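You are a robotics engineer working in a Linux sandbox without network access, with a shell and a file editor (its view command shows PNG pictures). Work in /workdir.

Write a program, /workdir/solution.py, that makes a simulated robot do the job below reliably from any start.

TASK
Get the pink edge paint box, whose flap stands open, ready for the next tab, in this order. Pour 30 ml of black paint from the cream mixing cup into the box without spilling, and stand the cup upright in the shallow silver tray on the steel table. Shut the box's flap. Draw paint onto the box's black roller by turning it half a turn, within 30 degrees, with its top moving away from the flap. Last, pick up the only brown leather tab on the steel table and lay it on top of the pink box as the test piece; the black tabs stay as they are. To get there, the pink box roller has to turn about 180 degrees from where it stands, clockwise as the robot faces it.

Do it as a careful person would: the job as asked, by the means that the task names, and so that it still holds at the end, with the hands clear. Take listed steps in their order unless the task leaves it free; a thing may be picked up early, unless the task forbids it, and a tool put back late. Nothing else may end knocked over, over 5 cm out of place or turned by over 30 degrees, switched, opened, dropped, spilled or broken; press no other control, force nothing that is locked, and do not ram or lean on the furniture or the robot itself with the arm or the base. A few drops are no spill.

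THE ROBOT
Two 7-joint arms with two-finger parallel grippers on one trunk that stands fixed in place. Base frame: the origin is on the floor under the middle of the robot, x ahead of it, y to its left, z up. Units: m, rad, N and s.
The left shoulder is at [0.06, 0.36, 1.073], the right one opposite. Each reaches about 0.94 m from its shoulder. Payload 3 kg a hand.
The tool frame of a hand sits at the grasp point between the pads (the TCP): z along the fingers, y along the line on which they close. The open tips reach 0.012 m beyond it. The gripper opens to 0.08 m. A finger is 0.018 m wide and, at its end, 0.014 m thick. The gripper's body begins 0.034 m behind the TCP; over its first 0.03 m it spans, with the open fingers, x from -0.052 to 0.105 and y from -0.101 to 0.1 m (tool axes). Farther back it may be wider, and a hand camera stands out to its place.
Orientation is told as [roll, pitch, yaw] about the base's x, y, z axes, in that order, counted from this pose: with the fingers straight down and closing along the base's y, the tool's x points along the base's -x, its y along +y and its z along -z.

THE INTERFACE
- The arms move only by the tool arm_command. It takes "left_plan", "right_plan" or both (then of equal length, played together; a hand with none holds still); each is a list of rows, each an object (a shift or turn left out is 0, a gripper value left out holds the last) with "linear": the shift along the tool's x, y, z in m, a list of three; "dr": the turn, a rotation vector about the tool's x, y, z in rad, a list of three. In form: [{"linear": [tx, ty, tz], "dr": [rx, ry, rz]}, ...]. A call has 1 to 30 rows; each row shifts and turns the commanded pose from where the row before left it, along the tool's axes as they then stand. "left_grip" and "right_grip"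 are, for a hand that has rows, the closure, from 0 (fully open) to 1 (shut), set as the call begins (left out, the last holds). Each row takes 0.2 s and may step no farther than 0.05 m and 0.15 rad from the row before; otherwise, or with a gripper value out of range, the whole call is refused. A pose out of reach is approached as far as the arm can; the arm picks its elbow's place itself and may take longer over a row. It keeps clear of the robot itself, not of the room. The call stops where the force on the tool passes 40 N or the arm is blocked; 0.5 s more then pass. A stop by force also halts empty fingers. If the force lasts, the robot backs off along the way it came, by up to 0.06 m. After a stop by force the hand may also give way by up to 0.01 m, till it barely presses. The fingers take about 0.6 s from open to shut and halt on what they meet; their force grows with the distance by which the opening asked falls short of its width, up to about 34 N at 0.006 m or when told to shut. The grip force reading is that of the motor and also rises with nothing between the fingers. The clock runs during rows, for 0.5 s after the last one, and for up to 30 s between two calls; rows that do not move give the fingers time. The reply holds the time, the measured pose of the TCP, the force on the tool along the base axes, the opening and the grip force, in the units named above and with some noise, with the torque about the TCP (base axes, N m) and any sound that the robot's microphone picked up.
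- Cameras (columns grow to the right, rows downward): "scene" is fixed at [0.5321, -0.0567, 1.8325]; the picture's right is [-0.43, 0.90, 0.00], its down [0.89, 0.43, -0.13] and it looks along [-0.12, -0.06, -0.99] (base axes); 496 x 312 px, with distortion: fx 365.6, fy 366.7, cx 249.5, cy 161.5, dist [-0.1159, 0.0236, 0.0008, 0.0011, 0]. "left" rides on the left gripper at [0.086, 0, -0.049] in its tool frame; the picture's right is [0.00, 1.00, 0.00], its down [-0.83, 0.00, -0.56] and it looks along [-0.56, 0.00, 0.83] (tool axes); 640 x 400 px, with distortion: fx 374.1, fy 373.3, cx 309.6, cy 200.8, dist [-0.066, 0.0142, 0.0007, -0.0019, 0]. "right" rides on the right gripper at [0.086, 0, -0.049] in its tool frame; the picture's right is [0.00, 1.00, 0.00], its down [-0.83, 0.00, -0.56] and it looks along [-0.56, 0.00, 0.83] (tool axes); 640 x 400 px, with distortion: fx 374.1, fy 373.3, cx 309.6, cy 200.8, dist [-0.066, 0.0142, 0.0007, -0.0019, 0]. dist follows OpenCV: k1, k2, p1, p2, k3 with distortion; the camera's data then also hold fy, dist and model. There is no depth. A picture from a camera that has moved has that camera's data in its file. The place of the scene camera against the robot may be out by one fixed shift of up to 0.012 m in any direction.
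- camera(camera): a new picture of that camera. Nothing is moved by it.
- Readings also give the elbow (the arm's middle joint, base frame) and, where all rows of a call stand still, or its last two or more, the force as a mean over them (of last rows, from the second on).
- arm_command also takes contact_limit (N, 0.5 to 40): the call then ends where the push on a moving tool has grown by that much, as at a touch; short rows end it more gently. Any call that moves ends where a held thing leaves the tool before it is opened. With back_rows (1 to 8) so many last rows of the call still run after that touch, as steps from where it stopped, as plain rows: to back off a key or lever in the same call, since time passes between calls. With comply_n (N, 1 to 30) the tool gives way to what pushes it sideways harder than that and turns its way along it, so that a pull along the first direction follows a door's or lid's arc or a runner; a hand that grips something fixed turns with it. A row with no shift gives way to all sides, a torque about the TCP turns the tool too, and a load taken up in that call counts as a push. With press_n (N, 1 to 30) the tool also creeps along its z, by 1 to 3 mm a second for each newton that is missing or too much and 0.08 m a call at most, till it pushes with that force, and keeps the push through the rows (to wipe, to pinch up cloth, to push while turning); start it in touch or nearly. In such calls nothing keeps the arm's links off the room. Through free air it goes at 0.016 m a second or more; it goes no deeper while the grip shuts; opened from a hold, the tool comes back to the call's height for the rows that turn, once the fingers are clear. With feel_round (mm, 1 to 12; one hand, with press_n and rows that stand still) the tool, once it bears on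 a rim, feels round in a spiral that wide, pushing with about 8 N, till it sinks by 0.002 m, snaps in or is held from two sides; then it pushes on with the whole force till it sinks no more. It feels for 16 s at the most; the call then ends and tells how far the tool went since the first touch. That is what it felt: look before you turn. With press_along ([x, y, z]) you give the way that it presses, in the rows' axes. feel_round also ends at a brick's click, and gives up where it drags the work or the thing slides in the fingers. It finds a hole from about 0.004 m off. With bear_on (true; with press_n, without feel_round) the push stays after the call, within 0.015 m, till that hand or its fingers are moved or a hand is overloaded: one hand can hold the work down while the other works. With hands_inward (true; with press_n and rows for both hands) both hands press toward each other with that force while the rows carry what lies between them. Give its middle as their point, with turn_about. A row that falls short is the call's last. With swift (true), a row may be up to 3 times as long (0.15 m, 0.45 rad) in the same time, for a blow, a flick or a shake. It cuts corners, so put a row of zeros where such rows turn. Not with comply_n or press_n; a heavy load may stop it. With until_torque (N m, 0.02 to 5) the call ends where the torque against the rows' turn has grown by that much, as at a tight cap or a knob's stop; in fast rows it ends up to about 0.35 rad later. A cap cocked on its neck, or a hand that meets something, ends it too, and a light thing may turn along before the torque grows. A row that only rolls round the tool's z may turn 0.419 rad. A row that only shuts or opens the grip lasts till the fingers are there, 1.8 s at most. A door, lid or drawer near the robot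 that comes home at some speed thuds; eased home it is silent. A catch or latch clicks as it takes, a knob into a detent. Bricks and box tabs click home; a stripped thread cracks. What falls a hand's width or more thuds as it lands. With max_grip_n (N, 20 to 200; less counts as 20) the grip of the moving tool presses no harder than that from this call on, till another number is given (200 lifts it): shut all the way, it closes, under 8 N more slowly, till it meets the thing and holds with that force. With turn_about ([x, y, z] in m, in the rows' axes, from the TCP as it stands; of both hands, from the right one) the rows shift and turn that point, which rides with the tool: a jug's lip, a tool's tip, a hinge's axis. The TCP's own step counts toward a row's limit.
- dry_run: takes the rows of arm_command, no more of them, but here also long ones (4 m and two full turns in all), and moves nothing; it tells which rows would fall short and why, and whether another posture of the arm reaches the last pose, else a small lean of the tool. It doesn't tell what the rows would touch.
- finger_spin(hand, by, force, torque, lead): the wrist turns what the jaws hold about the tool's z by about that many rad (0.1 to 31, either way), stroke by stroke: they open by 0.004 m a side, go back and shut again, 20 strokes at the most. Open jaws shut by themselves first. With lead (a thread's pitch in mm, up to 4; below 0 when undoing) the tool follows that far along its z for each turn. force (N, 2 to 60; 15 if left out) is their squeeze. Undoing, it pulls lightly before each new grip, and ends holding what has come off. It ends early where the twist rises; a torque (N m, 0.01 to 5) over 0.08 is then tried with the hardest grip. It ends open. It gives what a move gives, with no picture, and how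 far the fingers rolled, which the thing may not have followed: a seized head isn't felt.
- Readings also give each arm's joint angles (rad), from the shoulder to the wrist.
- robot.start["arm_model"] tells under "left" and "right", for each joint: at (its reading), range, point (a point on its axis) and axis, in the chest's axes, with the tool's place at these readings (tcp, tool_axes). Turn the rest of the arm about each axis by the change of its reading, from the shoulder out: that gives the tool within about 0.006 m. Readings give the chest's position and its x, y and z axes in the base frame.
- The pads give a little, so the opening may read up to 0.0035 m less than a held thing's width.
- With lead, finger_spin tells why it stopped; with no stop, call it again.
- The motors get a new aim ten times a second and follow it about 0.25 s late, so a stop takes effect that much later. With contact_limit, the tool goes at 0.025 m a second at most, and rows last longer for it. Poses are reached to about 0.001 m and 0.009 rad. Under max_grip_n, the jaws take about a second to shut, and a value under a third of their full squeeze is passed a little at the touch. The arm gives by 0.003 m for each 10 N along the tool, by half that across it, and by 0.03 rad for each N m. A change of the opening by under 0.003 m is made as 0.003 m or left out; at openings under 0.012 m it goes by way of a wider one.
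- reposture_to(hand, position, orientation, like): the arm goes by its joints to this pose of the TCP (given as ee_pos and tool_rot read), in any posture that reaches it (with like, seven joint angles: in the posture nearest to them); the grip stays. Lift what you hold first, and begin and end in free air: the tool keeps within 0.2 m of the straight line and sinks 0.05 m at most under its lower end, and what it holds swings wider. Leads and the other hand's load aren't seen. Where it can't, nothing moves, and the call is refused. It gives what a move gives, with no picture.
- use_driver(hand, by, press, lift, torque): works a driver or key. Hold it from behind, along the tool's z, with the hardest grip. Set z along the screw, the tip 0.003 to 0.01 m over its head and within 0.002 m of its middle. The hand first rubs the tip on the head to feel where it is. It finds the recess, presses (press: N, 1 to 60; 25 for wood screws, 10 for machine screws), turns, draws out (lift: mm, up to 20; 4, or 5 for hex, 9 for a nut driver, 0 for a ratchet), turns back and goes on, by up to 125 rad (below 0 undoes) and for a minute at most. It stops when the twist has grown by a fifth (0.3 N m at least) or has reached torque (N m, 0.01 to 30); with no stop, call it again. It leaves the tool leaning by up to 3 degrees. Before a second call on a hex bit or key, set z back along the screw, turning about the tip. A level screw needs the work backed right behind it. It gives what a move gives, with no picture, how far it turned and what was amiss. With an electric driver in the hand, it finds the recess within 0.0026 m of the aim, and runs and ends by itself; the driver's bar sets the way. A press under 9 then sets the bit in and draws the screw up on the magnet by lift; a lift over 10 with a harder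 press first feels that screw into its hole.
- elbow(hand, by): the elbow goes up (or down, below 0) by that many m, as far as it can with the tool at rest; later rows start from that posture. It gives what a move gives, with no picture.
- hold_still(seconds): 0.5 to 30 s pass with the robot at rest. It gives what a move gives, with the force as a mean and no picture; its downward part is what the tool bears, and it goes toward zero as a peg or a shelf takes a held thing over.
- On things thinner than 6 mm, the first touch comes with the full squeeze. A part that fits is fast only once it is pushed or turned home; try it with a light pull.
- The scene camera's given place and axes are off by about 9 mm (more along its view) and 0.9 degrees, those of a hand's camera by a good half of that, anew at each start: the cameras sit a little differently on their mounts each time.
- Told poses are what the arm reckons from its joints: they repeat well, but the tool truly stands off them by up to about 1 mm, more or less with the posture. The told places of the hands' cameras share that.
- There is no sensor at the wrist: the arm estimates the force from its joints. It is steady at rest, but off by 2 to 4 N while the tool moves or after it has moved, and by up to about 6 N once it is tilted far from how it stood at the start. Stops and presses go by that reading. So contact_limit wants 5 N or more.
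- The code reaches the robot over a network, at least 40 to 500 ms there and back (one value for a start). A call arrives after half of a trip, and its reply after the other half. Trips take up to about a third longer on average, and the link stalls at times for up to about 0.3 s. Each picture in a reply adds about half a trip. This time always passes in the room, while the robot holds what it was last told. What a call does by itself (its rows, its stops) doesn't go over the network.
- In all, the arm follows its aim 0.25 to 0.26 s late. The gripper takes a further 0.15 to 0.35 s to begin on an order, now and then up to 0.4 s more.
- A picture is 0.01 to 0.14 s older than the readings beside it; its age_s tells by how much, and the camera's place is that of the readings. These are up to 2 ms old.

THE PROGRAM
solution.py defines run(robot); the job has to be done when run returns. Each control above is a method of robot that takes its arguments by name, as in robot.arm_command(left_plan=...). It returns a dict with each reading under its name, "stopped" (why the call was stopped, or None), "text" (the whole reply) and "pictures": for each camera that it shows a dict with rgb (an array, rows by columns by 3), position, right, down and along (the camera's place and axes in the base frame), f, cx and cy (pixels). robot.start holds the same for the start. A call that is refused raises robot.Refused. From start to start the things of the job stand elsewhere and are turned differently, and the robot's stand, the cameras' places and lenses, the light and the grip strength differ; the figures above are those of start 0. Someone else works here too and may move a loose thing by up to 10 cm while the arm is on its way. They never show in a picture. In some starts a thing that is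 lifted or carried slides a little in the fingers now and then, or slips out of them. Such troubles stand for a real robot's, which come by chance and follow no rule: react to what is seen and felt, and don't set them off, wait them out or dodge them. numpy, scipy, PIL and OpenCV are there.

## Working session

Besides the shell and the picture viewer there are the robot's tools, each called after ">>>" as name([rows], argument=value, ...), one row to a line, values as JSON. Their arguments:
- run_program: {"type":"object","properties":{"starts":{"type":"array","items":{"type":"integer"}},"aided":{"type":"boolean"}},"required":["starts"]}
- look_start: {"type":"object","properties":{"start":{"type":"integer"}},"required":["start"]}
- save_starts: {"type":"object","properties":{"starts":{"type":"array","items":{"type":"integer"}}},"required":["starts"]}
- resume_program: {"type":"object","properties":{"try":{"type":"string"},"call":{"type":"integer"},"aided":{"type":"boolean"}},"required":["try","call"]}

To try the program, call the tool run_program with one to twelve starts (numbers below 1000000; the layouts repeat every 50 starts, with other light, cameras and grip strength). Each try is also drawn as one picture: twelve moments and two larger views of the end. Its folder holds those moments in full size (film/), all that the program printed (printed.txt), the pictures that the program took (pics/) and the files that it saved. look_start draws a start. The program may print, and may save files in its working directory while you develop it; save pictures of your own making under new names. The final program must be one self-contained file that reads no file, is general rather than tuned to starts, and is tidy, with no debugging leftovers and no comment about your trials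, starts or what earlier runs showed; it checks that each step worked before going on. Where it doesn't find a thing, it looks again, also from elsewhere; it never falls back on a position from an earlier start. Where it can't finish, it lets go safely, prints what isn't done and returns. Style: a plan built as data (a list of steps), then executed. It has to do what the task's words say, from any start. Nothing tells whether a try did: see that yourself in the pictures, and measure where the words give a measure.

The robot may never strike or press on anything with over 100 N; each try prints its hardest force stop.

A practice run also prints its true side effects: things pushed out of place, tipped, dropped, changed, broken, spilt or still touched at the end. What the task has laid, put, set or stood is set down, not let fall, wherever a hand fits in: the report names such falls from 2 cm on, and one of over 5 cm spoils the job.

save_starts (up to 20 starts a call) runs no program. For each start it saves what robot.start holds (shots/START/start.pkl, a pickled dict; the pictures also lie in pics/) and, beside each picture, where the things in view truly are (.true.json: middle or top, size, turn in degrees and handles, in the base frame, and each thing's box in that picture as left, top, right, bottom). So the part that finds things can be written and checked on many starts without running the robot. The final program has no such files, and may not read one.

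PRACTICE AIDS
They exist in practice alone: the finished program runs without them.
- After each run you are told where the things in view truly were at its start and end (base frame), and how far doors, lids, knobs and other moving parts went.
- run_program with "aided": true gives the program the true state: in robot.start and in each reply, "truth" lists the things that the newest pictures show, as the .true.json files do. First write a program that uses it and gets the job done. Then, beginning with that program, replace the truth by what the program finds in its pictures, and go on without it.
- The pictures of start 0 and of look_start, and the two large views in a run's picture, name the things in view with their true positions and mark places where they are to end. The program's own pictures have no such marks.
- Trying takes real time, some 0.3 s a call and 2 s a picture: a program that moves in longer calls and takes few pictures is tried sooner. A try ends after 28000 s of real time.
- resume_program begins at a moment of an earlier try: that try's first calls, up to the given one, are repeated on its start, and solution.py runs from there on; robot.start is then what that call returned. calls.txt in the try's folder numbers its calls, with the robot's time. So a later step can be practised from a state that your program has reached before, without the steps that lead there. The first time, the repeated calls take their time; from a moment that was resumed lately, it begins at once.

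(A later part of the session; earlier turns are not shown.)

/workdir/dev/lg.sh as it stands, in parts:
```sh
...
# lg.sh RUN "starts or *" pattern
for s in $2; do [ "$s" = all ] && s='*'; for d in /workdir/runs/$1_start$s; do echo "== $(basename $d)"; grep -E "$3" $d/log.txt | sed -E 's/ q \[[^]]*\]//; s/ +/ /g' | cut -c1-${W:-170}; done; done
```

>>> run_program(starts=[4,21,75,76,77,78,79,80,81,83,85,86])

```text
start 4: the program ran to its end; ended at 276 s after 151 calls; force stops 0; side effects: none; picture: runs/041_start4/film.png
truly, at the start (base frame, m): mixing cup middle [0.547, -0.162, 0.795], turned 126.0 degrees; edge paint box middle [0.36, -0.094, 0.788], turned -95.0 degrees; drying tray middle [0.7, -0.145, 0.758], turned 0.0 degrees; pink paint box flap middle [0.36, -0.095, 0.838], turned to 115.0 degrees (shut 0.0, open 115.0); pink box roller middle [0.358, -0.124, 0.794], turned to 0.0 degrees (shut 0.0, open 360.0); leather tab middle [0.47, 0.41, 0.751], turned 143.0 degrees; leather tab middle [0.639, 0.176, 0.758], turned -51.0 degrees; leather tab middle [0.642, 0.151, 0.759], turned 30.0 degrees; leather tab middle [0.684, 0.171, 0.757], turned -33.0 degrees; leather tab middle [0.666, 0.174, 0.756], turned -36.0 degrees; leather tab middle [0.656, 0.152, 0.756], turned -8.0 degrees; leather tab middle [0.681, 0.14, 0.757], turned -89.0 degrees; leather tab middle [0.675, 0.169, 0.754], turned 8.0 degrees; leather tab middle [0.622, 0.162, 0.756], turned -4.0 degrees; leather tab middle [0.638, 0.175, 0.754], turned -52.0 degrees; leather tab middle [0.645, 0.133, 0.757], turned -15.0 degrees
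truly, at the end (base frame, m): mixing cup middle [0.68, -0.157, 0.797], turned 130.0 degrees; edge paint box middle [0.36, -0.094, 0.788], turned -95.0 degrees; drying tray middle [0.7, -0.145, 0.758], turned 0.0 degrees; pink paint box flap middle [0.364, -0.052, 0.807], turned to -0.0 degrees (shut 0.0, open 115.0); pink box roller middle [0.358, -0.124, 0.794], turned to 177.9 degrees (shut 0.0, open 360.0); leather tab middle [0.365, -0.069, 0.809], turned 176.0 degrees; wiping rag middle [0.436, 0.243, 0.76], its own corners [[0.357, 0.287, 0.759], [0.362, 0.191, 0.762], [0.51, 0.17, 0.757], [0.502, 0.263, 0.76]], 39% lying open; leather tab middle [0.499, 0.176, 0.751], turned -45.0 degrees; leather tab middle [0.519, 0.142, 0.758], turned 1.0 degrees; leather tab middle [0.482, 0.13, 0.754], turned 33.0 degrees; leather tab middle [0.516, 0.132, 0.756], turned -33.0 degrees; leather tab middle [0.439, 0.127, 0.751], turned -40.0 degrees; leather tab middle [0.47, 0.125, 0.752], turned 75.0 degrees; leather tab middle [0.509, 0.123, 0.757], turned 5.0 degrees; leather tab middle [0.545, 0.13, 0.758], turned -39.0 degrees; leather tab middle [0.562, 0.14, 0.756], turned 33.0 degrees
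truly, parts that move: pink paint box flap turns from 0 (shut) to 115 (open) degrees: 115 at the start, -0 to 115 on the way, -0 at the end; pink box roller turns from 0 (shut) to 360 (open) degrees: 0 at the start, 0 to 178.5 on the way, 177.9 at the end
Trying to pick up the cup: the right hand did not get there (stopped in row 7 (right hand): the held thing left the tool; the commanded pose is now the measured one).
Poured 28.3 ml.
Turned the roller by 177 degrees.
Done.

start 21: the program ran to its end; ended at 276 s after 157 calls; force stops 0; side effects: none; picture: runs/041_start21/film.png
truly, at the start (base frame, m): mixing cup middle [0.612, -0.133, 0.795], turned 84.0 degrees; edge paint box middle [0.46, -0.094, 0.788], turned -95.0 degrees; drying tray middle [0.8, -0.145, 0.758], turned 0.0 degrees; pink paint box flap middle [0.46, -0.095, 0.838], turned to 115.0 degrees (shut 0.0, open 115.0); pink box roller middle [0.458, -0.124, 0.794], turned to 0.0 degrees (shut 0.0, open 360.0); leather tab middle [0.482, 0.322, 0.751], turned 33.0 degrees; leather tab middle [0.539, 0.127, 0.751], turned -40.0 degrees; leather tab middle [0.547, 0.114, 0.753], turned -79.0 degrees; leather tab middle [0.47, 0.103, 0.751], turned -68.0 degrees; leather tab middle [0.447, 0.114, 0.751], turned -66.0 degrees; leather tab middle [0.578, 0.083, 0.761], turned 74.0 degrees; leather tab middle [0.57, 0.125, 0.752], turned 75.0 degrees; wiping rag middle [0.536, 0.243, 0.76], its own corners [[0.457, 0.287, 0.759], [0.462, 0.191, 0.762], [0.61, 0.17, 0.757], [0.602, 0.263, 0.76]], 39% lying open; leather tab middle [0.582, 0.13, 0.754], turned 33.0 degrees; leather tab middle [0.562, 0.058, 0.761], turned -64.0 degrees; leather tab middle [0.541, 0.055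, 0.758], turned 54.0 degrees
truly, at the end (base frame, m): mixing cup middle [0.778, -0.163, 0.797], turned 101.0 degrees; edge paint box middle [0.461, -0.094, 0.788], turned -95.0 degrees; drying tray middle [0.8, -0.145, 0.758], turned 0.0 degrees; pink paint box flap middle [0.465, -0.052, 0.807], turned to -0.0 degrees (shut 0.0, open 115.0); pink box roller middle [0.459, -0.124, 0.794], turned to 186.4 degrees (shut 0.0, open 360.0); leather tab middle [0.464, -0.069, 0.809], turned -5.0 degrees; wiping rag middle [0.536, 0.243, 0.76], its own corners [[0.457, 0.287, 0.759], [0.462, 0.191, 0.762], [0.61, 0.171, 0.757], [0.602, 0.263, 0.759]], 40% lying open; leather tab middle [0.599, 0.175, 0.751], turned -45.0 degrees; leather tab middle [0.447, 0.114, 0.751], turned -66.0 degrees; leather tab middle [0.539, 0.127, 0.751], turned -40.0 degrees; leather tab middle [0.424, 0.107, 0.751], turned -88.0 degrees; leather tab middle [0.47, 0.103, 0.751], turned -68.0 degrees; leather tab middle [0.547, 0.114, 0.753], turned -79.0 degrees; leather tab middle [0.582, 0.13, 0.754], turned 33.0 degrees; leather tab middle [0.57, 0.125, 0.752], turned 75.0 degrees; leather tab middle [0.619, 0.142, 0.758], turned 1.0 degrees
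truly, parts that move: pink paint box flap turns from 0 (shut) to 115 (open) degrees: 115 at the start, -0 to 115 on the way, -0 at the end; pink box roller turns from 0 (shut) to 360 (open) degrees: 0 at the start, 0 to 187.1 on the way, 186.4 at the end
Poured 33.7 ml.
Turned the roller by 177 degrees.
Done.

start 75: the program ran to its end; ended at 439 s after 199 calls; force stops 2, the hardest at 51 N; side effects: none; picture: runs/041_start75/film.png
truly, at the start (base frame, m): mixing cup middle [0.646, -0.264, 0.795], turned -44.0 degrees; edge paint box middle [0.46, -0.194, 0.788], turned -95.0 degrees; drying tray middle [0.8, -0.245, 0.758], turned 0.0 degrees; pink paint box flap middle [0.46, -0.195, 0.838], turned to 115.0 degrees (shut 0.0, open 115.0); pink box roller middle [0.458, -0.224, 0.794], turned to 0.0 degrees (shut 0.0, open 360.0); leather tab middle [0.514, 0.228, 0.751], turned -20.0 degrees; leather tab middle [0.578, -0.017, 0.761], turned 74.0 degrees; leather tab middle [0.619, 0.042, 0.758], turned 1.0 degrees; leather tab middle [0.609, 0.023, 0.757], turned 5.0 degrees; leather tab middle [0.608, 0.001, 0.758], turned -36.0 degrees; leather tab middle [0.616, 0.032, 0.756], turned -33.0 degrees; leather tab middle [0.585, -0.04, 0.763], turned 6.0 degrees; leather tab middle [0.582, 0.03, 0.754], turned 33.0 degrees; leather tab middle [0.588, -0.025, 0.759], turned -56.0 degrees; leather tab middle [0.614, 0.005, 0.757], turned 11.0 degrees; leather tab middle [0.645, 0.03, 0.758], turned -39.0 degrees
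truly, at the end (base frame, m): mixing cup middle [0.777, -0.259, 0.797], turned -33.0 degrees; edge paint box middle [0.46, -0.194, 0.788], turned -94.0 degrees; drying tray middle [0.8, -0.245, 0.758], turned 0.0 degrees; pink paint box flap middle [0.464, -0.152, 0.807], turned to -0.0 degrees (shut 0.0, open 115.0); leather tab middle [0.463, -0.17, 0.809], turned -4.0 degrees; wiping rag middle [0.536, 0.143, 0.76], its own corners [[0.457, 0.187, 0.759], [0.462, 0.091, 0.762], [0.61, 0.07, 0.757], [0.602, 0.163, 0.76]], 39% lying open
truly, parts that move: pink paint box flap turns from 0 (shut) to 115 (open) degrees: 115 at the start, -0 to 115 on the way, -0 at the end; pink box roller turns from 0 (shut) to 360 (open) degrees: 0 at the start, 0 to 195 on the way, 195 at the end
Poured 29.7 ml.
Turned the roller by 180 degrees.
Done.

start 76: the program ran to its end; ended at 324 s after 186 calls; force stops 0; side effects: leather tab was let fall 4 cm into its place; picture: runs/041_start76/film.png
truly, at the start (base frame, m): mixing cup middle [0.59, -0.18, 0.795], turned -90.0 degrees; edge paint box middle [0.41, -0.144, 0.788], turned -95.0 degrees; drying tray middle [0.75, -0.195, 0.758], turned 0.0 degrees; pink paint box flap middle [0.41, -0.145, 0.838], turned to 115.0 degrees (shut 0.0, open 115.0); pink box roller middle [0.408, -0.174, 0.794], turned to 0.0 degrees (shut 0.0, open 360.0); leather tab middle [0.448, 0.297, 0.751], turned 89.0 degrees; round bamboo stand middle [0.424, -0.149, 0.759], turned -90.0 degrees; leather tab middle [0.374, 0.057, 0.751], turned -88.0 degrees; leather tab middle [0.397, 0.064, 0.751], turned -66.0 degrees; leather tab middle [0.39, -0.018, 0.751], turned -58.0 degrees; leather tab middle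 [0.42, 0.053, 0.751], turned -68.0 degrees; leather tab middle [0.471, -0.025, 0.76], turned -30.0 degrees; leather tab middle [0.534, -0.114, 0.753], turned -30.0 degrees; leather tab middle [0.51, -0.094, 0.761], turned 11.0 degrees; leather tab middle [0.476, -0.002, 0.754], turned 37.0 degrees; leather tab middle [0.482, -0.026, 0.758], turned 3.0 degrees
truly, at the end (base frame, m): mixing cup middle [0.724, -0.21, 0.797], turned -79.0 degrees; edge paint box middle [0.411, -0.144, 0.788], turned -95.0 degrees; drying tray middle [0.75, -0.195, 0.758], turned 0.0 degrees; pink paint box flap middle [0.414, -0.102, 0.807], turned to -0.0 degrees (shut 0.0, open 115.0); pink box roller middle [0.408, -0.174, 0.794], turned to 179.5 degrees (shut 0.0, open 360.0); leather tab middle [0.409, -0.016, 0.752], turned -87.0 degrees; wiping rag middle [0.486, 0.193, 0.76], its own corners [[0.407, 0.237, 0.759], [0.412, 0.141, 0.762], [0.56, 0.12, 0.757], [0.552, 0.213, 0.76]], 39% lying open; leather tab middle [0.549, 0.125, 0.751], turned -45.0 degrees; leather tab middle [0.489, 0.077, 0.751], turned -40.0 degrees; leather tab middle [0.569, 0.092, 0.758], turned 1.0 degrees
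truly, parts that move: pink paint box flap turns from 0 (shut) to 115 (open) degrees: 115 at the start, -0 to 115 on the way, -0 at the end; pink box roller turns from 0 (shut) to 360 (open) degrees: 0 at the start, 0 to 180.1 on the way, 179.5 at the end
Poured 29.1 ml.
Turned the roller by 176 degrees.
Trying to lay the brown tab on the box: the left hand did not get there (stopped in row 14 (left hand): the held thing left the tool; the commanded pose is now the measured one).
Trying to lay the brown tab on the box: the fingers find no room round the tab.
Trying to lay the brown tab on the box: the fingers find no room round the tab.
Trying to lay the brown tab on the box: the fingers find no room round the tab.
Trying to lay the brown tab on the box: the fingers find no room round the tab.
Not done: lay the brown tab on the box.

start 77: the program ran to its end; ended at 296 s after 151 calls; force stops 0; side effects: none; picture: runs/041_start77/film.png
truly, at the start (base frame, m): mixing cup middle [0.55, -0.263, 0.795], turned -116.0 degrees; edge paint box middle [0.36, -0.194, 0.788], turned -95.0 degrees; drying tray middle [0.7, -0.245, 0.758], turned 0.0 degrees; pink paint box flap middle [0.36, -0.195, 0.838], turned to 115.0 degrees (shut 0.0, open 115.0); pink box roller middle [0.358, -0.224, 0.794], turned to 0.0 degrees (shut 0.0, open 360.0); leather tab middle [0.39, 0.302, 0.751], turned -163.0 degrees; leather tab middle [0.572, 0.04, 0.758], turned -68.0 degrees; leather tab middle [0.545, 0.03, 0.758], turned -39.0 degrees; leather tab middle [0.561, 0.01, 0.757], turned 51.0 degrees; leather tab middle [0.627, -0.015, 0.762], turned 18.0 degrees; leather tab middle [0.598, 0.026, 0.756], turned 18.0 degrees; leather tab middle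 [0.561, 0.04, 0.756], turned 33.0 degrees; leather tab middle [0.584, 0.014, 0.755], turned -13.0 degrees; leather tab middle [0.611, 0.001, 0.757], turned -78.0 degrees; leather tab middle [0.639, 0.019, 0.759], turned -7.0 degrees; leather tab middle [0.566, -0.002, 0.755], turned 8.0 degrees
truly, at the end (base frame, m): mixing cup middle [0.68, -0.259, 0.797], turned -105.0 degrees; edge paint box middle [0.36, -0.194, 0.788], turned -94.0 degrees; drying tray middle [0.7, -0.245, 0.758], turned 0.0 degrees; pink paint box flap middle [0.363, -0.152, 0.807], turned to -0.0 degrees (shut 0.0, open 115.0); pink box roller middle [0.358, -0.224, 0.794], turned to 179.7 degrees (shut 0.0, open 360.0); leather tab middle [0.362, -0.169, 0.809], turned 177.0 degrees; wiping rag middle [0.436, 0.143, 0.76], its own corners [[0.357, 0.187, 0.759], [0.362, 0.091, 0.762], [0.51, 0.07, 0.757], [0.502, 0.163, 0.76]], 39% lying open
truly, parts that move: pink paint box flap turns from 0 (shut) to 115 (open) degrees: 115 at the start, -0 to 115 on the way, -0 at the end; pink box roller turns from 0 (shut) to 360 (open) degrees: 0 at the start, -1 to 181.5 on the way, 179.7 at the end
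Poured 29.3 ml.
Turned the roller by 178 degrees.
Done.

start 78: the program ran to its end; ended at 296 s after 147 calls; force stops 0; side effects: none; picture: runs/041_start78/film.png
truly, at the start (base frame, m): mixing cup middle [0.587, -0.222, 0.795], turned 2.0 degrees; edge paint box middle [0.41, -0.144, 0.788], turned -95.0 degrees; drying tray middle [0.75, -0.195, 0.758], turned 0.0 degrees; pink paint box flap middle [0.41, -0.145, 0.838], turned to 115.0 degrees (shut 0.0, open 115.0); pink box roller middle [0.408, -0.174, 0.794], turned to 0.0 degrees (shut 0.0, open 360.0); leather tab middle [0.4, 0.308, 0.751], turned -179.0 degrees; leather tab middle [0.622, 0.09, 0.758], turned -68.0 degrees; leather tab middle [0.569, 0.092, 0.758], turned 1.0 degrees; leather tab middle [0.595, 0.08, 0.758], turned -39.0 degrees; leather tab middle [0.611, 0.09, 0.756], turned 33.0 degrees; leather tab middle [0.612, 0.094, 0.752], turned 7.0 degrees; leather tab middle [0.566, 0.082, 0.756], turned -33.0 degrees; leather tab middle [0.644, 0.098, 0.754], turned 14.0 degrees; leather tab middle [0.576, 0.096, 0.753], turned 3.0 degrees; leather tab middle [0.672, 0.112, 0.756], turned -4.0 degrees; leather tab middle [0.631, 0.084, 0.753], turned -17.0 degrees
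truly, at the end (base frame, m): mixing cup middle [0.725, -0.21, 0.797], turned 12.0 degrees; edge paint box middle [0.411, -0.144, 0.788], turned -95.0 degrees; drying tray middle [0.75, -0.195, 0.758], turned 0.0 degrees; pink paint box flap middle [0.414, -0.103, 0.807], turned to -0.0 degrees (shut 0.0, open 115.0); pink box roller middle [0.408, -0.174, 0.794], turned to 183.7 degrees (shut 0.0, open 360.0); leather tab middle [0.413, -0.119, 0.809], turned 177.0 degrees; wiping rag middle [0.486, 0.193, 0.76], its own corners [[0.407, 0.237, 0.759], [0.412, 0.141, 0.762], [0.56, 0.12, 0.757], [0.552, 0.213, 0.76]], 39% lying open; leather tab middle [0.549, 0.126, 0.751], turned -45.0 degrees; leather tab middle [0.489, 0.077, 0.751], turned -40.0 degrees; leather tab middle [0.569, 0.092, 0.758], turned 1.0 degrees
truly, parts that move: pink paint box flap turns from 0 (shut) to 115 (open) degrees: 115 at the start, -0 to 115 on the way, -0 at the end; pink box roller turns from 0 (shut) to 360 (open) degrees: 0 at the start, 0 to 184.6 on the way, 183.7 at the end
Poured 28.3 ml.
Turned the roller by 181 degrees.
Done.

start 79: the program ran to its end; ended at 433 s after 226 calls; force stops 1, the hardest at 40 N; side effects: none; picture: runs/041_start79/film.png
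truly, at the start (base frame, m): mixing cup middle [0.516, -0.187, 0.795], turned 107.0 degrees; edge paint box middle [0.36, -0.144, 0.788], turned -95.0 degrees; drying tray middle [0.7, -0.195, 0.758], turned 0.0 degrees; pink paint box flap middle [0.36, -0.145, 0.838], turned to 115.0 degrees (shut 0.0, open 115.0); pink box roller middle [0.358, -0.174, 0.794], turned to 0.0 degrees (shut 0.0, open 360.0); leather tab middle [0.505, 0.296, 0.751], turned 152.0 degrees; leather tab middle [0.639, 0.126, 0.758], turned -51.0 degrees; leather tab middle [0.666, 0.124, 0.756], turned -36.0 degrees; leather tab middle [0.684, 0.121, 0.757], turned -33.0 degrees; leather tab middle [0.654, 0.137, 0.752], turned -19.0 degrees; leather tab middle [0.638, 0.125, 0.754], turned -52.0 degrees; leather tab middle [0.627, 0.121, 0.755], turned 25.0 degrees; leather tab middle [0.642, 0.101, 0.759], turned 30.0 degrees; leather tab middle [0.622, 0.112, 0.756], turned -4.0 degrees; leather tab middle [0.675, 0.119, 0.754], turned 8.0 degrees; leather tab middle [0.656, 0.102, 0.756], turned -8.0 degrees
truly, at the end (base frame, m): mixing cup middle [0.68, -0.212, 0.797], turned 117.0 degrees; edge paint box middle [0.36, -0.144, 0.788], turned -95.0 degrees; drying tray middle [0.7, -0.195, 0.758], turned 0.0 degrees; pink paint box flap middle [0.364, -0.103, 0.807], turned to -0.0 degrees (shut 0.0, open 115.0); pink box roller middle [0.358, -0.174, 0.794], turned to 190.4 degrees (shut 0.0, open 360.0); leather tab middle [0.363, -0.119, 0.809], turned 175.0 degrees; wiping rag middle [0.436, 0.193, 0.76], its own corners [[0.357, 0.237, 0.759], [0.362, 0.141, 0.762], [0.51, 0.12, 0.757], [0.502, 0.213, 0.76]], 39% lying open; leather tab middle [0.499, 0.126, 0.751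], turned -45.0 degrees; leather tab middle [0.519, 0.092, 0.758], turned 1.0 degrees; leather tab middle [0.482, 0.08, 0.754], turned 33.0 degrees; leather tab middle [0.516, 0.082, 0.756], turned -33.0 degrees; leather tab middle [0.439, 0.077, 0.751], turned -40.0 degrees; leather tab middle [0.47, 0.075, 0.752], turned 75.0 degrees; leather tab middle [0.509, 0.073, 0.757], turned 5.0 degrees; leather tab middle [0.545, 0.08, 0.758], turned -39.0 degrees; leather tab middle [0.561, 0.09, 0.756], turned 33.0 degrees
truly, parts that move: pink paint box flap turns from 0 (shut) to 115 (open) degrees: 115 at the start, -0 to 115 on the way, -0 at the end; pink box roller turns from 0 (shut) to 360 (open) degrees: 0 at the start, 0 to 190.4 on the way, 190.4 at the end
Poured 30.5 ml.
Turned the roller by 179 degrees.
Done.

start 80: the program ran to its end; ended at 376 s after 197 calls; force stops 0; side effects: none; picture: runs/041_start80/film.png
truly, at the start (base frame, m): mixing cup middle [0.523, -0.247, 0.795], turned -118.0 degrees; edge paint box middle [0.36, -0.194, 0.788], turned -95.0 degrees; drying tray middle [0.7, -0.245, 0.758], turned 0.0 degrees; pink paint box flap middle [0.36, -0.195, 0.838], turned to 115.0 degrees (shut 0.0, open 115.0); pink box roller middle [0.358, -0.224, 0.794], turned to 0.0 degrees (shut 0.0, open 360.0); leather tab middle [0.328, 0.146, 0.751], turned -44.0 degrees; leather tab middle [0.522, -0.02, 0.758], turned 38.0 degrees; leather tab middle [0.508, 0.001, 0.758], turned -36.0 degrees; leather tab middle [0.545, 0.03, 0.758], turned -39.0 degrees; leather tab middle [0.485, -0.04, 0.763], turned 6.0 degrees; leather tab middle [0.561, 0.01, 0.757], turned 51.0 degrees; leather tab middle [0.514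, 0.005, 0.757], turned 11.0 degrees; leather tab middle [0.478, -0.017, 0.761], turned 74.0 degrees; leather tab middle [0.547, -0.041, 0.757], turned -40.0 degrees; leather tab middle [0.515, -0.023, 0.756], turned -9.0 degrees; leather tab middle [0.509, 0.023, 0.757], turned 5.0 degrees
truly, at the end (base frame, m): mixing cup middle [0.676, -0.259, 0.797], turned -104.0 degrees; edge paint box middle [0.36, -0.194, 0.788], turned -94.0 degrees; drying tray middle [0.7, -0.245, 0.758], turned 0.0 degrees; pink paint box flap middle [0.363, -0.152, 0.807], turned to -0.0 degrees (shut 0.0, open 115.0); pink box roller middle [0.358, -0.224, 0.794], turned to 181.0 degrees (shut 0.0, open 360.0); leather tab middle [0.362, -0.168, 0.809], turned 175.0 degrees; wiping rag middle [0.436, 0.142, 0.76], its own corners [[0.357, 0.188, 0.759], [0.362, 0.089, 0.762], [0.51, 0.07, 0.757], [0.502, 0.163, 0.76]], 39% lying open
truly, parts that move: pink paint box flap turns from 0 (shut) to 115 (open) degrees: 115 at the start, -0 to 115 on the way, -0 at the end; pink box roller turns from 0 (shut) to 360 (open) degrees: 0 at the start, 0 to 181 on the way, 181 at the end
Poured 28.7 ml.
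Turned the roller by 172 degrees.
Done.

start 81: the program ran to its end; ended at 263 s after 137 calls; force stops 0; side effects: none; picture: runs/041_start81/film.png
truly, at the start (base frame, m): mixing cup middle [0.571, -0.198, 0.795], turned 138.0 degrees; edge paint box middle [0.41, -0.144, 0.788], turned -95.0 degrees; drying tray middle [0.75, -0.195, 0.758], turned 0.0 degrees; pink paint box flap middle [0.41, -0.145, 0.838], turned to 115.0 degrees (shut 0.0, open 115.0); pink box roller middle [0.408, -0.174, 0.794], turned to 0.0 degrees (shut 0.0, open 360.0); leather tab middle [0.367, 0.289, 0.751], turned 162.0 degrees; leather tab middle [0.374, 0.057, 0.751], turned -88.0 degrees; leather tab middle [0.396, 0.064, 0.751], turned -66.0 degrees; leather tab middle [0.39, -0.018, 0.751], turned -58.0 degrees; leather tab middle [0.42, 0.053, 0.751], turned -68.0 degrees; leather tab middle [0.471, -0.025, 0.76], turned -30.0 degrees; leather tab middle [0.476, -0.002, 0.754], turned 37.0 degrees; leather tab middle [0.482, -0.026, 0.758], turned 3.0 degrees; leather tab middle [0.491, 0.006, 0.758], turned 54.0 degrees; leather tab middle [0.477, -0.008, 0.751], turned 51.0 degrees; leather tab middle [0.473, -0.032, 0.753], turned -13.0 degrees
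truly, at the end (base frame, m): mixing cup middle [0.722, -0.21, 0.797], turned 149.0 degrees; edge paint box middle [0.411, -0.144, 0.788], turned -95.0 degrees; drying tray middle [0.75, -0.195, 0.758], turned 0.0 degrees; pink paint box flap middle [0.414, -0.103, 0.807], turned to -0.0 degrees (shut 0.0, open 115.0); pink box roller middle [0.408, -0.174, 0.794], turned to 184.4 degrees (shut 0.0, open 360.0); leather tab middle [0.413, -0.118, 0.809], turned 176.0 degrees; wiping rag middle [0.486, 0.193, 0.76], its own corners [[0.407, 0.237, 0.759], [0.412, 0.141, 0.762], [0.56, 0.12, 0.757], [0.552, 0.213, 0.76]], 39% lying open; leather tab middle [0.549, 0.126, 0.751], turned -45.0 degrees; leather tab middle [0.489, 0.078, 0.751], turned -40.0 degrees
truly, parts that move: pink paint box flap turns from 0 (shut) to 115 (open) degrees: 115 at the start, -0 to 115 on the way, -0 at the end; pink box roller turns from 0 (shut) to 360 (open) degrees: 0 at the start, 0 to 184.6 on the way, 184.4 at the end
Poured 28.5 ml.
Turned the roller by 173 degrees.
Done.

start 83: the program ran to its end; ended at 223 s after 131 calls; force stops 1, the hardest at 40 N; side effects: none; picture: runs/041_start83/film.png
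truly, at the start (base frame, m): mixing cup middle [0.545, -0.194, 0.795], turned 33.0 degrees; edge paint box middle [0.36, -0.144, 0.788], turned -95.0 degrees; drying tray middle [0.7, -0.195, 0.758], turned 0.0 degrees; pink paint box flap middle [0.36, -0.145, 0.838], turned to 115.0 degrees (shut 0.0, open 115.0); pink box roller middle [0.358, -0.174, 0.794], turned to 0.0 degrees (shut 0.0, open 360.0); leather tab middle [0.335, 0.273, 0.751], turned 92.0 degrees; leather tab middle [0.519, 0.092, 0.758], turned 1.0 degrees; leather tab middle [0.545, 0.08, 0.758], turned -39.0 degrees; leather tab middle [0.516, 0.082, 0.756], turned -33.0 degrees; leather tab middle [0.509, 0.073, 0.757], turned 5.0 degrees; leather tab middle [0.508, 0.051, 0.758], turned -36.0 degrees; leather tab middle [0.516, 0.076, 0.754], turned 3.0 degrees; leather tab middle [0.514, 0.055, 0.757], turned 11.0 degrees; leather tab middle [0.572, 0.09, 0.758], turned -68.0 degrees; leather tab middle [0.526, 0.097, 0.753], turned 3.0 degrees; leather tab middle [0.52, 0.058, 0.755], turned -1.0 degrees
truly, at the end (base frame, m): mixing cup middle [0.678, -0.211, 0.797], turned 49.0 degrees; edge paint box middle [0.36, -0.144, 0.788], turned -95.0 degrees; drying tray middle [0.7, -0.195, 0.758], turned 0.0 degrees; pink paint box flap middle [0.364, -0.102, 0.807], turned to -0.0 degrees (shut 0.0, open 115.0); pink box roller middle [0.358, -0.174, 0.794], turned to 181.2 degrees (shut 0.0, open 360.0); leather tab middle [0.363, -0.117, 0.809], turned -4.0 degrees; wiping rag middle [0.436, 0.193, 0.76], its own corners [[0.357, 0.237, 0.759], [0.362, 0.141, 0.762], [0.51, 0.12, 0.757], [0.502, 0.213, 0.76]], 39% lying open; leather tab middle [0.499, 0.126, 0.751], turned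 -45.0 degrees; leather tab middle [0.519, 0.092, 0.758], turned 1.0 degrees; leather tab middle [0.482, 0.08, 0.754], turned 33.0 degrees; leather tab middle [0.516, 0.082, 0.756], turned -33.0 degrees; leather tab middle [0.439, 0.078, 0.751], turned -40.0 degrees; leather tab middle [0.47, 0.075, 0.752], turned 75.0 degrees; leather tab middle [0.509, 0.073, 0.757], turned 5.0 degrees; leather tab middle [0.545, 0.08, 0.758], turned -39.0 degrees
truly, parts that move: pink paint box flap turns from 0 (shut) to 115 (open) degrees: 115 at the start, -0 to 115 on the way, -0 at the end; pink box roller turns from 0 (shut) to 360 (open) degrees: 0 at the start, 0 to 182 on the way, 181.2 at the end
Poured 31.8 ml.
Turned the roller by 174 degrees.
Done.

start 85: the program ran to its end; ended at 622 s after 307 calls; force stops 0; side effects: leather tab was let fall 3 cm into its place; picture: runs/041_start85/film.png
truly, at the start (base frame, m): mixing cup middle [0.596, -0.202, 0.795], turned -60.0 degrees; edge paint box middle [0.41, -0.144, 0.788], turned -95.0 degrees; drying tray middle [0.75, -0.195, 0.758], turned 0.0 degrees; pink paint box flap middle [0.41, -0.145, 0.838], turned to 115.0 degrees (shut 0.0, open 115.0); pink box roller middle [0.408, -0.174, 0.794], turned to 0.0 degrees (shut 0.0, open 360.0); leather tab middle [0.447, 0.323, 0.751], turned -168.0 degrees; leather tab middle [0.689, 0.127, 0.758], turned -51.0 degrees; leather tab middle [0.677, 0.121, 0.755], turned 25.0 degrees; leather tab middle [0.672, 0.113, 0.756], turned -4.0 degrees; leather tab middle [0.688, 0.125, 0.754], turned -52.0 degrees; round bamboo stand middle [0.424, -0.148, 0.759], turned -90.0 degrees; leather tab middle [0.692, 0.101, 0.759], turned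 30.0 degrees; leather tab middle [0.716, 0.124, 0.756], turned -36.0 degrees; leather tab middle [0.704, 0.137, 0.752], turned -19.0 degrees; leather tab middle [0.734, 0.121, 0.757], turned -33.0 degrees; leather tab middle [0.706, 0.102, 0.756], turned -8.0 degrees
truly, at the end (base frame, m): mixing cup middle [0.728, -0.208, 0.797], turned -51.0 degrees; edge paint box middle [0.411, -0.144, 0.788], turned -95.0 degrees; drying tray middle [0.75, -0.195, 0.758], turned 0.0 degrees; pink paint box flap middle [0.414, -0.102, 0.807], turned to -0.0 degrees (shut 0.0, open 115.0); pink box roller middle [0.408, -0.174, 0.794], turned to 177.1 degrees (shut 0.0, open 360.0); leather tab middle [0.426, 0.076, 0.752], turned 81.0 degrees; wiping rag middle [0.486, 0.193, 0.76], its own corners [[0.407, 0.237, 0.759], [0.412, 0.141, 0.762], [0.56, 0.12, 0.757], [0.552, 0.213, 0.76]], 39% lying open; leather tab middle [0.549, 0.126, 0.751], turned -45.0 degrees; leather tab middle [0.489, 0.078, 0.751], turned -40.0 degrees
truly, parts that move: pink paint box flap turns from 0 (shut) to 115 (open) degrees: 115 at the start, -0 to 115 on the way, -0 at the end; pink box roller turns from 0 (shut) to 360 (open) degrees: 0 at the start, -1 to 177.6 on the way, 177.1 at the end
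Poured 29.3 ml.
Turned the roller by 173 degrees.
Trying to lay the brown tab on the box: the left hand did not get there (stopped in row 11 (left hand): the held thing left the tool; the commanded pose is now the measured one).
Trying to lay the brown tab on the box: the fingers find no room round the tab.
Trying to lay the brown tab on the box: the fingers find no room round the tab.
Trying to lay the brown tab on the box: the fingers find no room round the tab.
Trying to lay the brown tab on the box: the fingers find no room round the tab.
Not done: lay the brown tab on the box.

start 86: the program ran to its end; ended at 258 s after 131 calls; force stops 0; side effects: none; picture: runs/041_start86/film.png
truly, at the start (base frame, m): mixing cup middle [0.573, -0.26, 0.795], turned 167.0 degrees; edge paint box middle [0.41, -0.194, 0.788], turned -95.0 degrees; drying tray middle [0.75, -0.245, 0.758], turned 0.0 degrees; pink paint box flap middle [0.41, -0.195, 0.838], turned to 115.0 degrees (shut 0.0, open 115.0); pink box roller middle [0.408, -0.224, 0.794], turned to 0.0 degrees (shut 0.0, open 360.0); leather tab middle [0.583, 0.173, 0.751], turned -72.0 degrees; leather tab middle [0.396, 0.014, 0.751], turned -66.0 degrees; leather tab middle [0.42, 0.003, 0.751], turned -68.0 degrees; leather tab middle [0.374, 0.007, 0.751], turned -88.0 degrees; leather tab middle [0.489, 0.028, 0.751], turned -40.0 degrees; leather tab middle [0.497, 0.014, 0.753], turned -79.0 degrees; wiping rag middle [0.486, 0.143, 0.76], its own corners [[0.407, 0.187, 0.759], [0.412, 0.091, 0.762], [0.56, 0.07, 0.757], [0.552, 0.163, 0.76]], 39% lying open; leather tab middle [0.491, -0.044, 0.758], turned 54.0 degrees; leather tab middle [0.52, 0.025, 0.752],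 turned 75.0 degrees; leather tab middle [0.512, -0.042, 0.761], turned -64.0 degrees; leather tab middle [0.528, -0.017, 0.761], turned 74.0 degrees
truly, at the end (base frame, m): mixing cup middle [0.722, -0.259, 0.797], turned 177.0 degrees; edge paint box middle [0.41, -0.194, 0.788], turned -94.0 degrees; drying tray middle [0.75, -0.245, 0.758], turned 0.0 degrees; pink paint box flap middle [0.414, -0.152, 0.807], turned to -0.0 degrees (shut 0.0, open 115.0); pink box roller middle [0.408, -0.224, 0.794], turned to 184.5 degrees (shut 0.0, open 360.0); leather tab middle [0.413, -0.168, 0.809], turned 176.0 degrees; wiping rag middle [0.486, 0.143, 0.76], its own corners [[0.407, 0.187, 0.759], [0.412, 0.091, 0.762], [0.56, 0.07, 0.757], [0.552, 0.163, 0.76]], 39% lying open
truly, parts that move: pink paint box flap turns from 0 (shut) to 115 (open) degrees: 115 at the start, -0 to 115 on the way, -0 at the end; pink box roller turns from 0 (shut) to 360 (open) degrees: 0 at the start, 0 to 184.9 on the way, 184.5 at the end
Poured 29.3 ml.
Turned the roller by 172 degrees.
Done.
```

```bash
cd /workdir && for s in 76 85; do echo == $s; awk '/STEP lay/{n++} n==1' runs/041_start$s/log.txt | grep -E "^  pinch|^  free|^  tab |left the tool" | sed -E 's/ q \[[^]]*\]//; s/ +/ /g' | cut -c1-120 | tail -8;  awk '/STEP lay/{n++} n==1' runs/041_start$s/log.txt | grep "^l" | tail -3 | sed -E 's/ q \[[^]]*\]//; s/ +/ /g' | cut -c1-120; done; for s in 75 79 80; do echo -n "$s: pinches "; grep -c "^  pinch" runs/041_start$s/log.txt; grep -E "MISSED|40 N" runs/041_start$s/log.txt | sed -E 's/ q \[[^]]*\]//; s/ +/ /g'| cut -c1-110; done
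```

```text
== 76
 pinch tips 0.7503 aside 0.001 ends [2. 6.1] opening 0.03 
 pinch tips 0.7503 aside -0.001 ends [ 1.9 13.1] opening 0.029 
 pinch tips 0.7503 aside 0.0 ends [ 1. 11.] opening 0.0293 
 tab [0.4469 0.2988 0.752 ] 88 
 pinch tips 0.7503 aside 0.0 ends [1.3 6. ] opening 0.03 
 pinch tips 0.7503 aside 0.001 ends [0.6 3. ] opening 0.0302 
 pinch tips 0.7503 aside -0.001 ends [ 5.7 13.1] opening 0.0293 
l t=274.1 [0.4227 0.0014 0.8018] az 85 ln 0.0 err [-1.4 -0.6 0.3] 0.6 F [-0.4, 0.4, 0.2] op 0.0225 MISS stopped in row 1
l t=268.5 [0.4504 0.2995 0.7731] az 178 ln 0.0 err [ 0.1 0.3 -0. ] 0.2 F [0.6, 0.6, 0.1] op 0.0293 
l t=270.4 [0.4504 0.2996 0.802 ] az 178 ln 0.0 err [-0. 0.1 -0.6] 0.4 F [0.3, -1.0, -0.2] op 0.0293 
l t=274.1 [0.4227 0.0014 0.8018] az 85 ln 0.0 err [-1.4 -0.6 0.3] 0.6 F [-0.4, 0.4, 0.2] op 0.0225 MISS stopped in row 1
== 85
 tab [0.4471 0.3236 0.752 ] -168 
 pinch tips 0.7502 aside 0.0 ends [ 3.6 11.6] opening 0.0297 
l t=245.2 [0.4221 0.001 0.8019] az 86 ln 0.0 err [ 3.5 28.4 0.4] 1.7 F [-0.4, 0.7, -0.2] op 0.0238 MISS stopped in row 1
l t=241.2 [0.4484 0.3199 0.7731] az 102 ln 0.0 err [ 0.4 0. -0. ] 0.0 F [0.8, 0.6, -1.5] op 0.0297 
l t=242.6 [0.4486 0.3199 0.802 ] az 102 ln 0.0 err [-0.1 -0.3 -0.2] 0.1 F [-0.2, 0.8, -1.0] op 0.0297 
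l t=245.2 [0.4221 0.001 0.8019] az 86 ln 0.0 err [ 3.5 28.4 0.4] 1.7 F [-0.4, 0.7, -0.2] op 0.0238 MISS stopped in row 1
75: pinches 7
l t=374.1 [0.5128 0.225 0.7626] az 70 ln -0.2 err [-0.5 0.6 -0. ] 0.3 F [-0.8, -0.2, -0.4] op 0.0373 MISS stop
 pinch aside 0.0 MISSED opening 0.0374 
79: pinches 15
l t=394.5 [0.5055 0.2962 0.7626] az 59 ln -0.0 err [-0.6 0.5 1.6] 0.3 F [0.4, 0.5, 1.5] op 0.028 MISS stopped 
80: pinches 4
```

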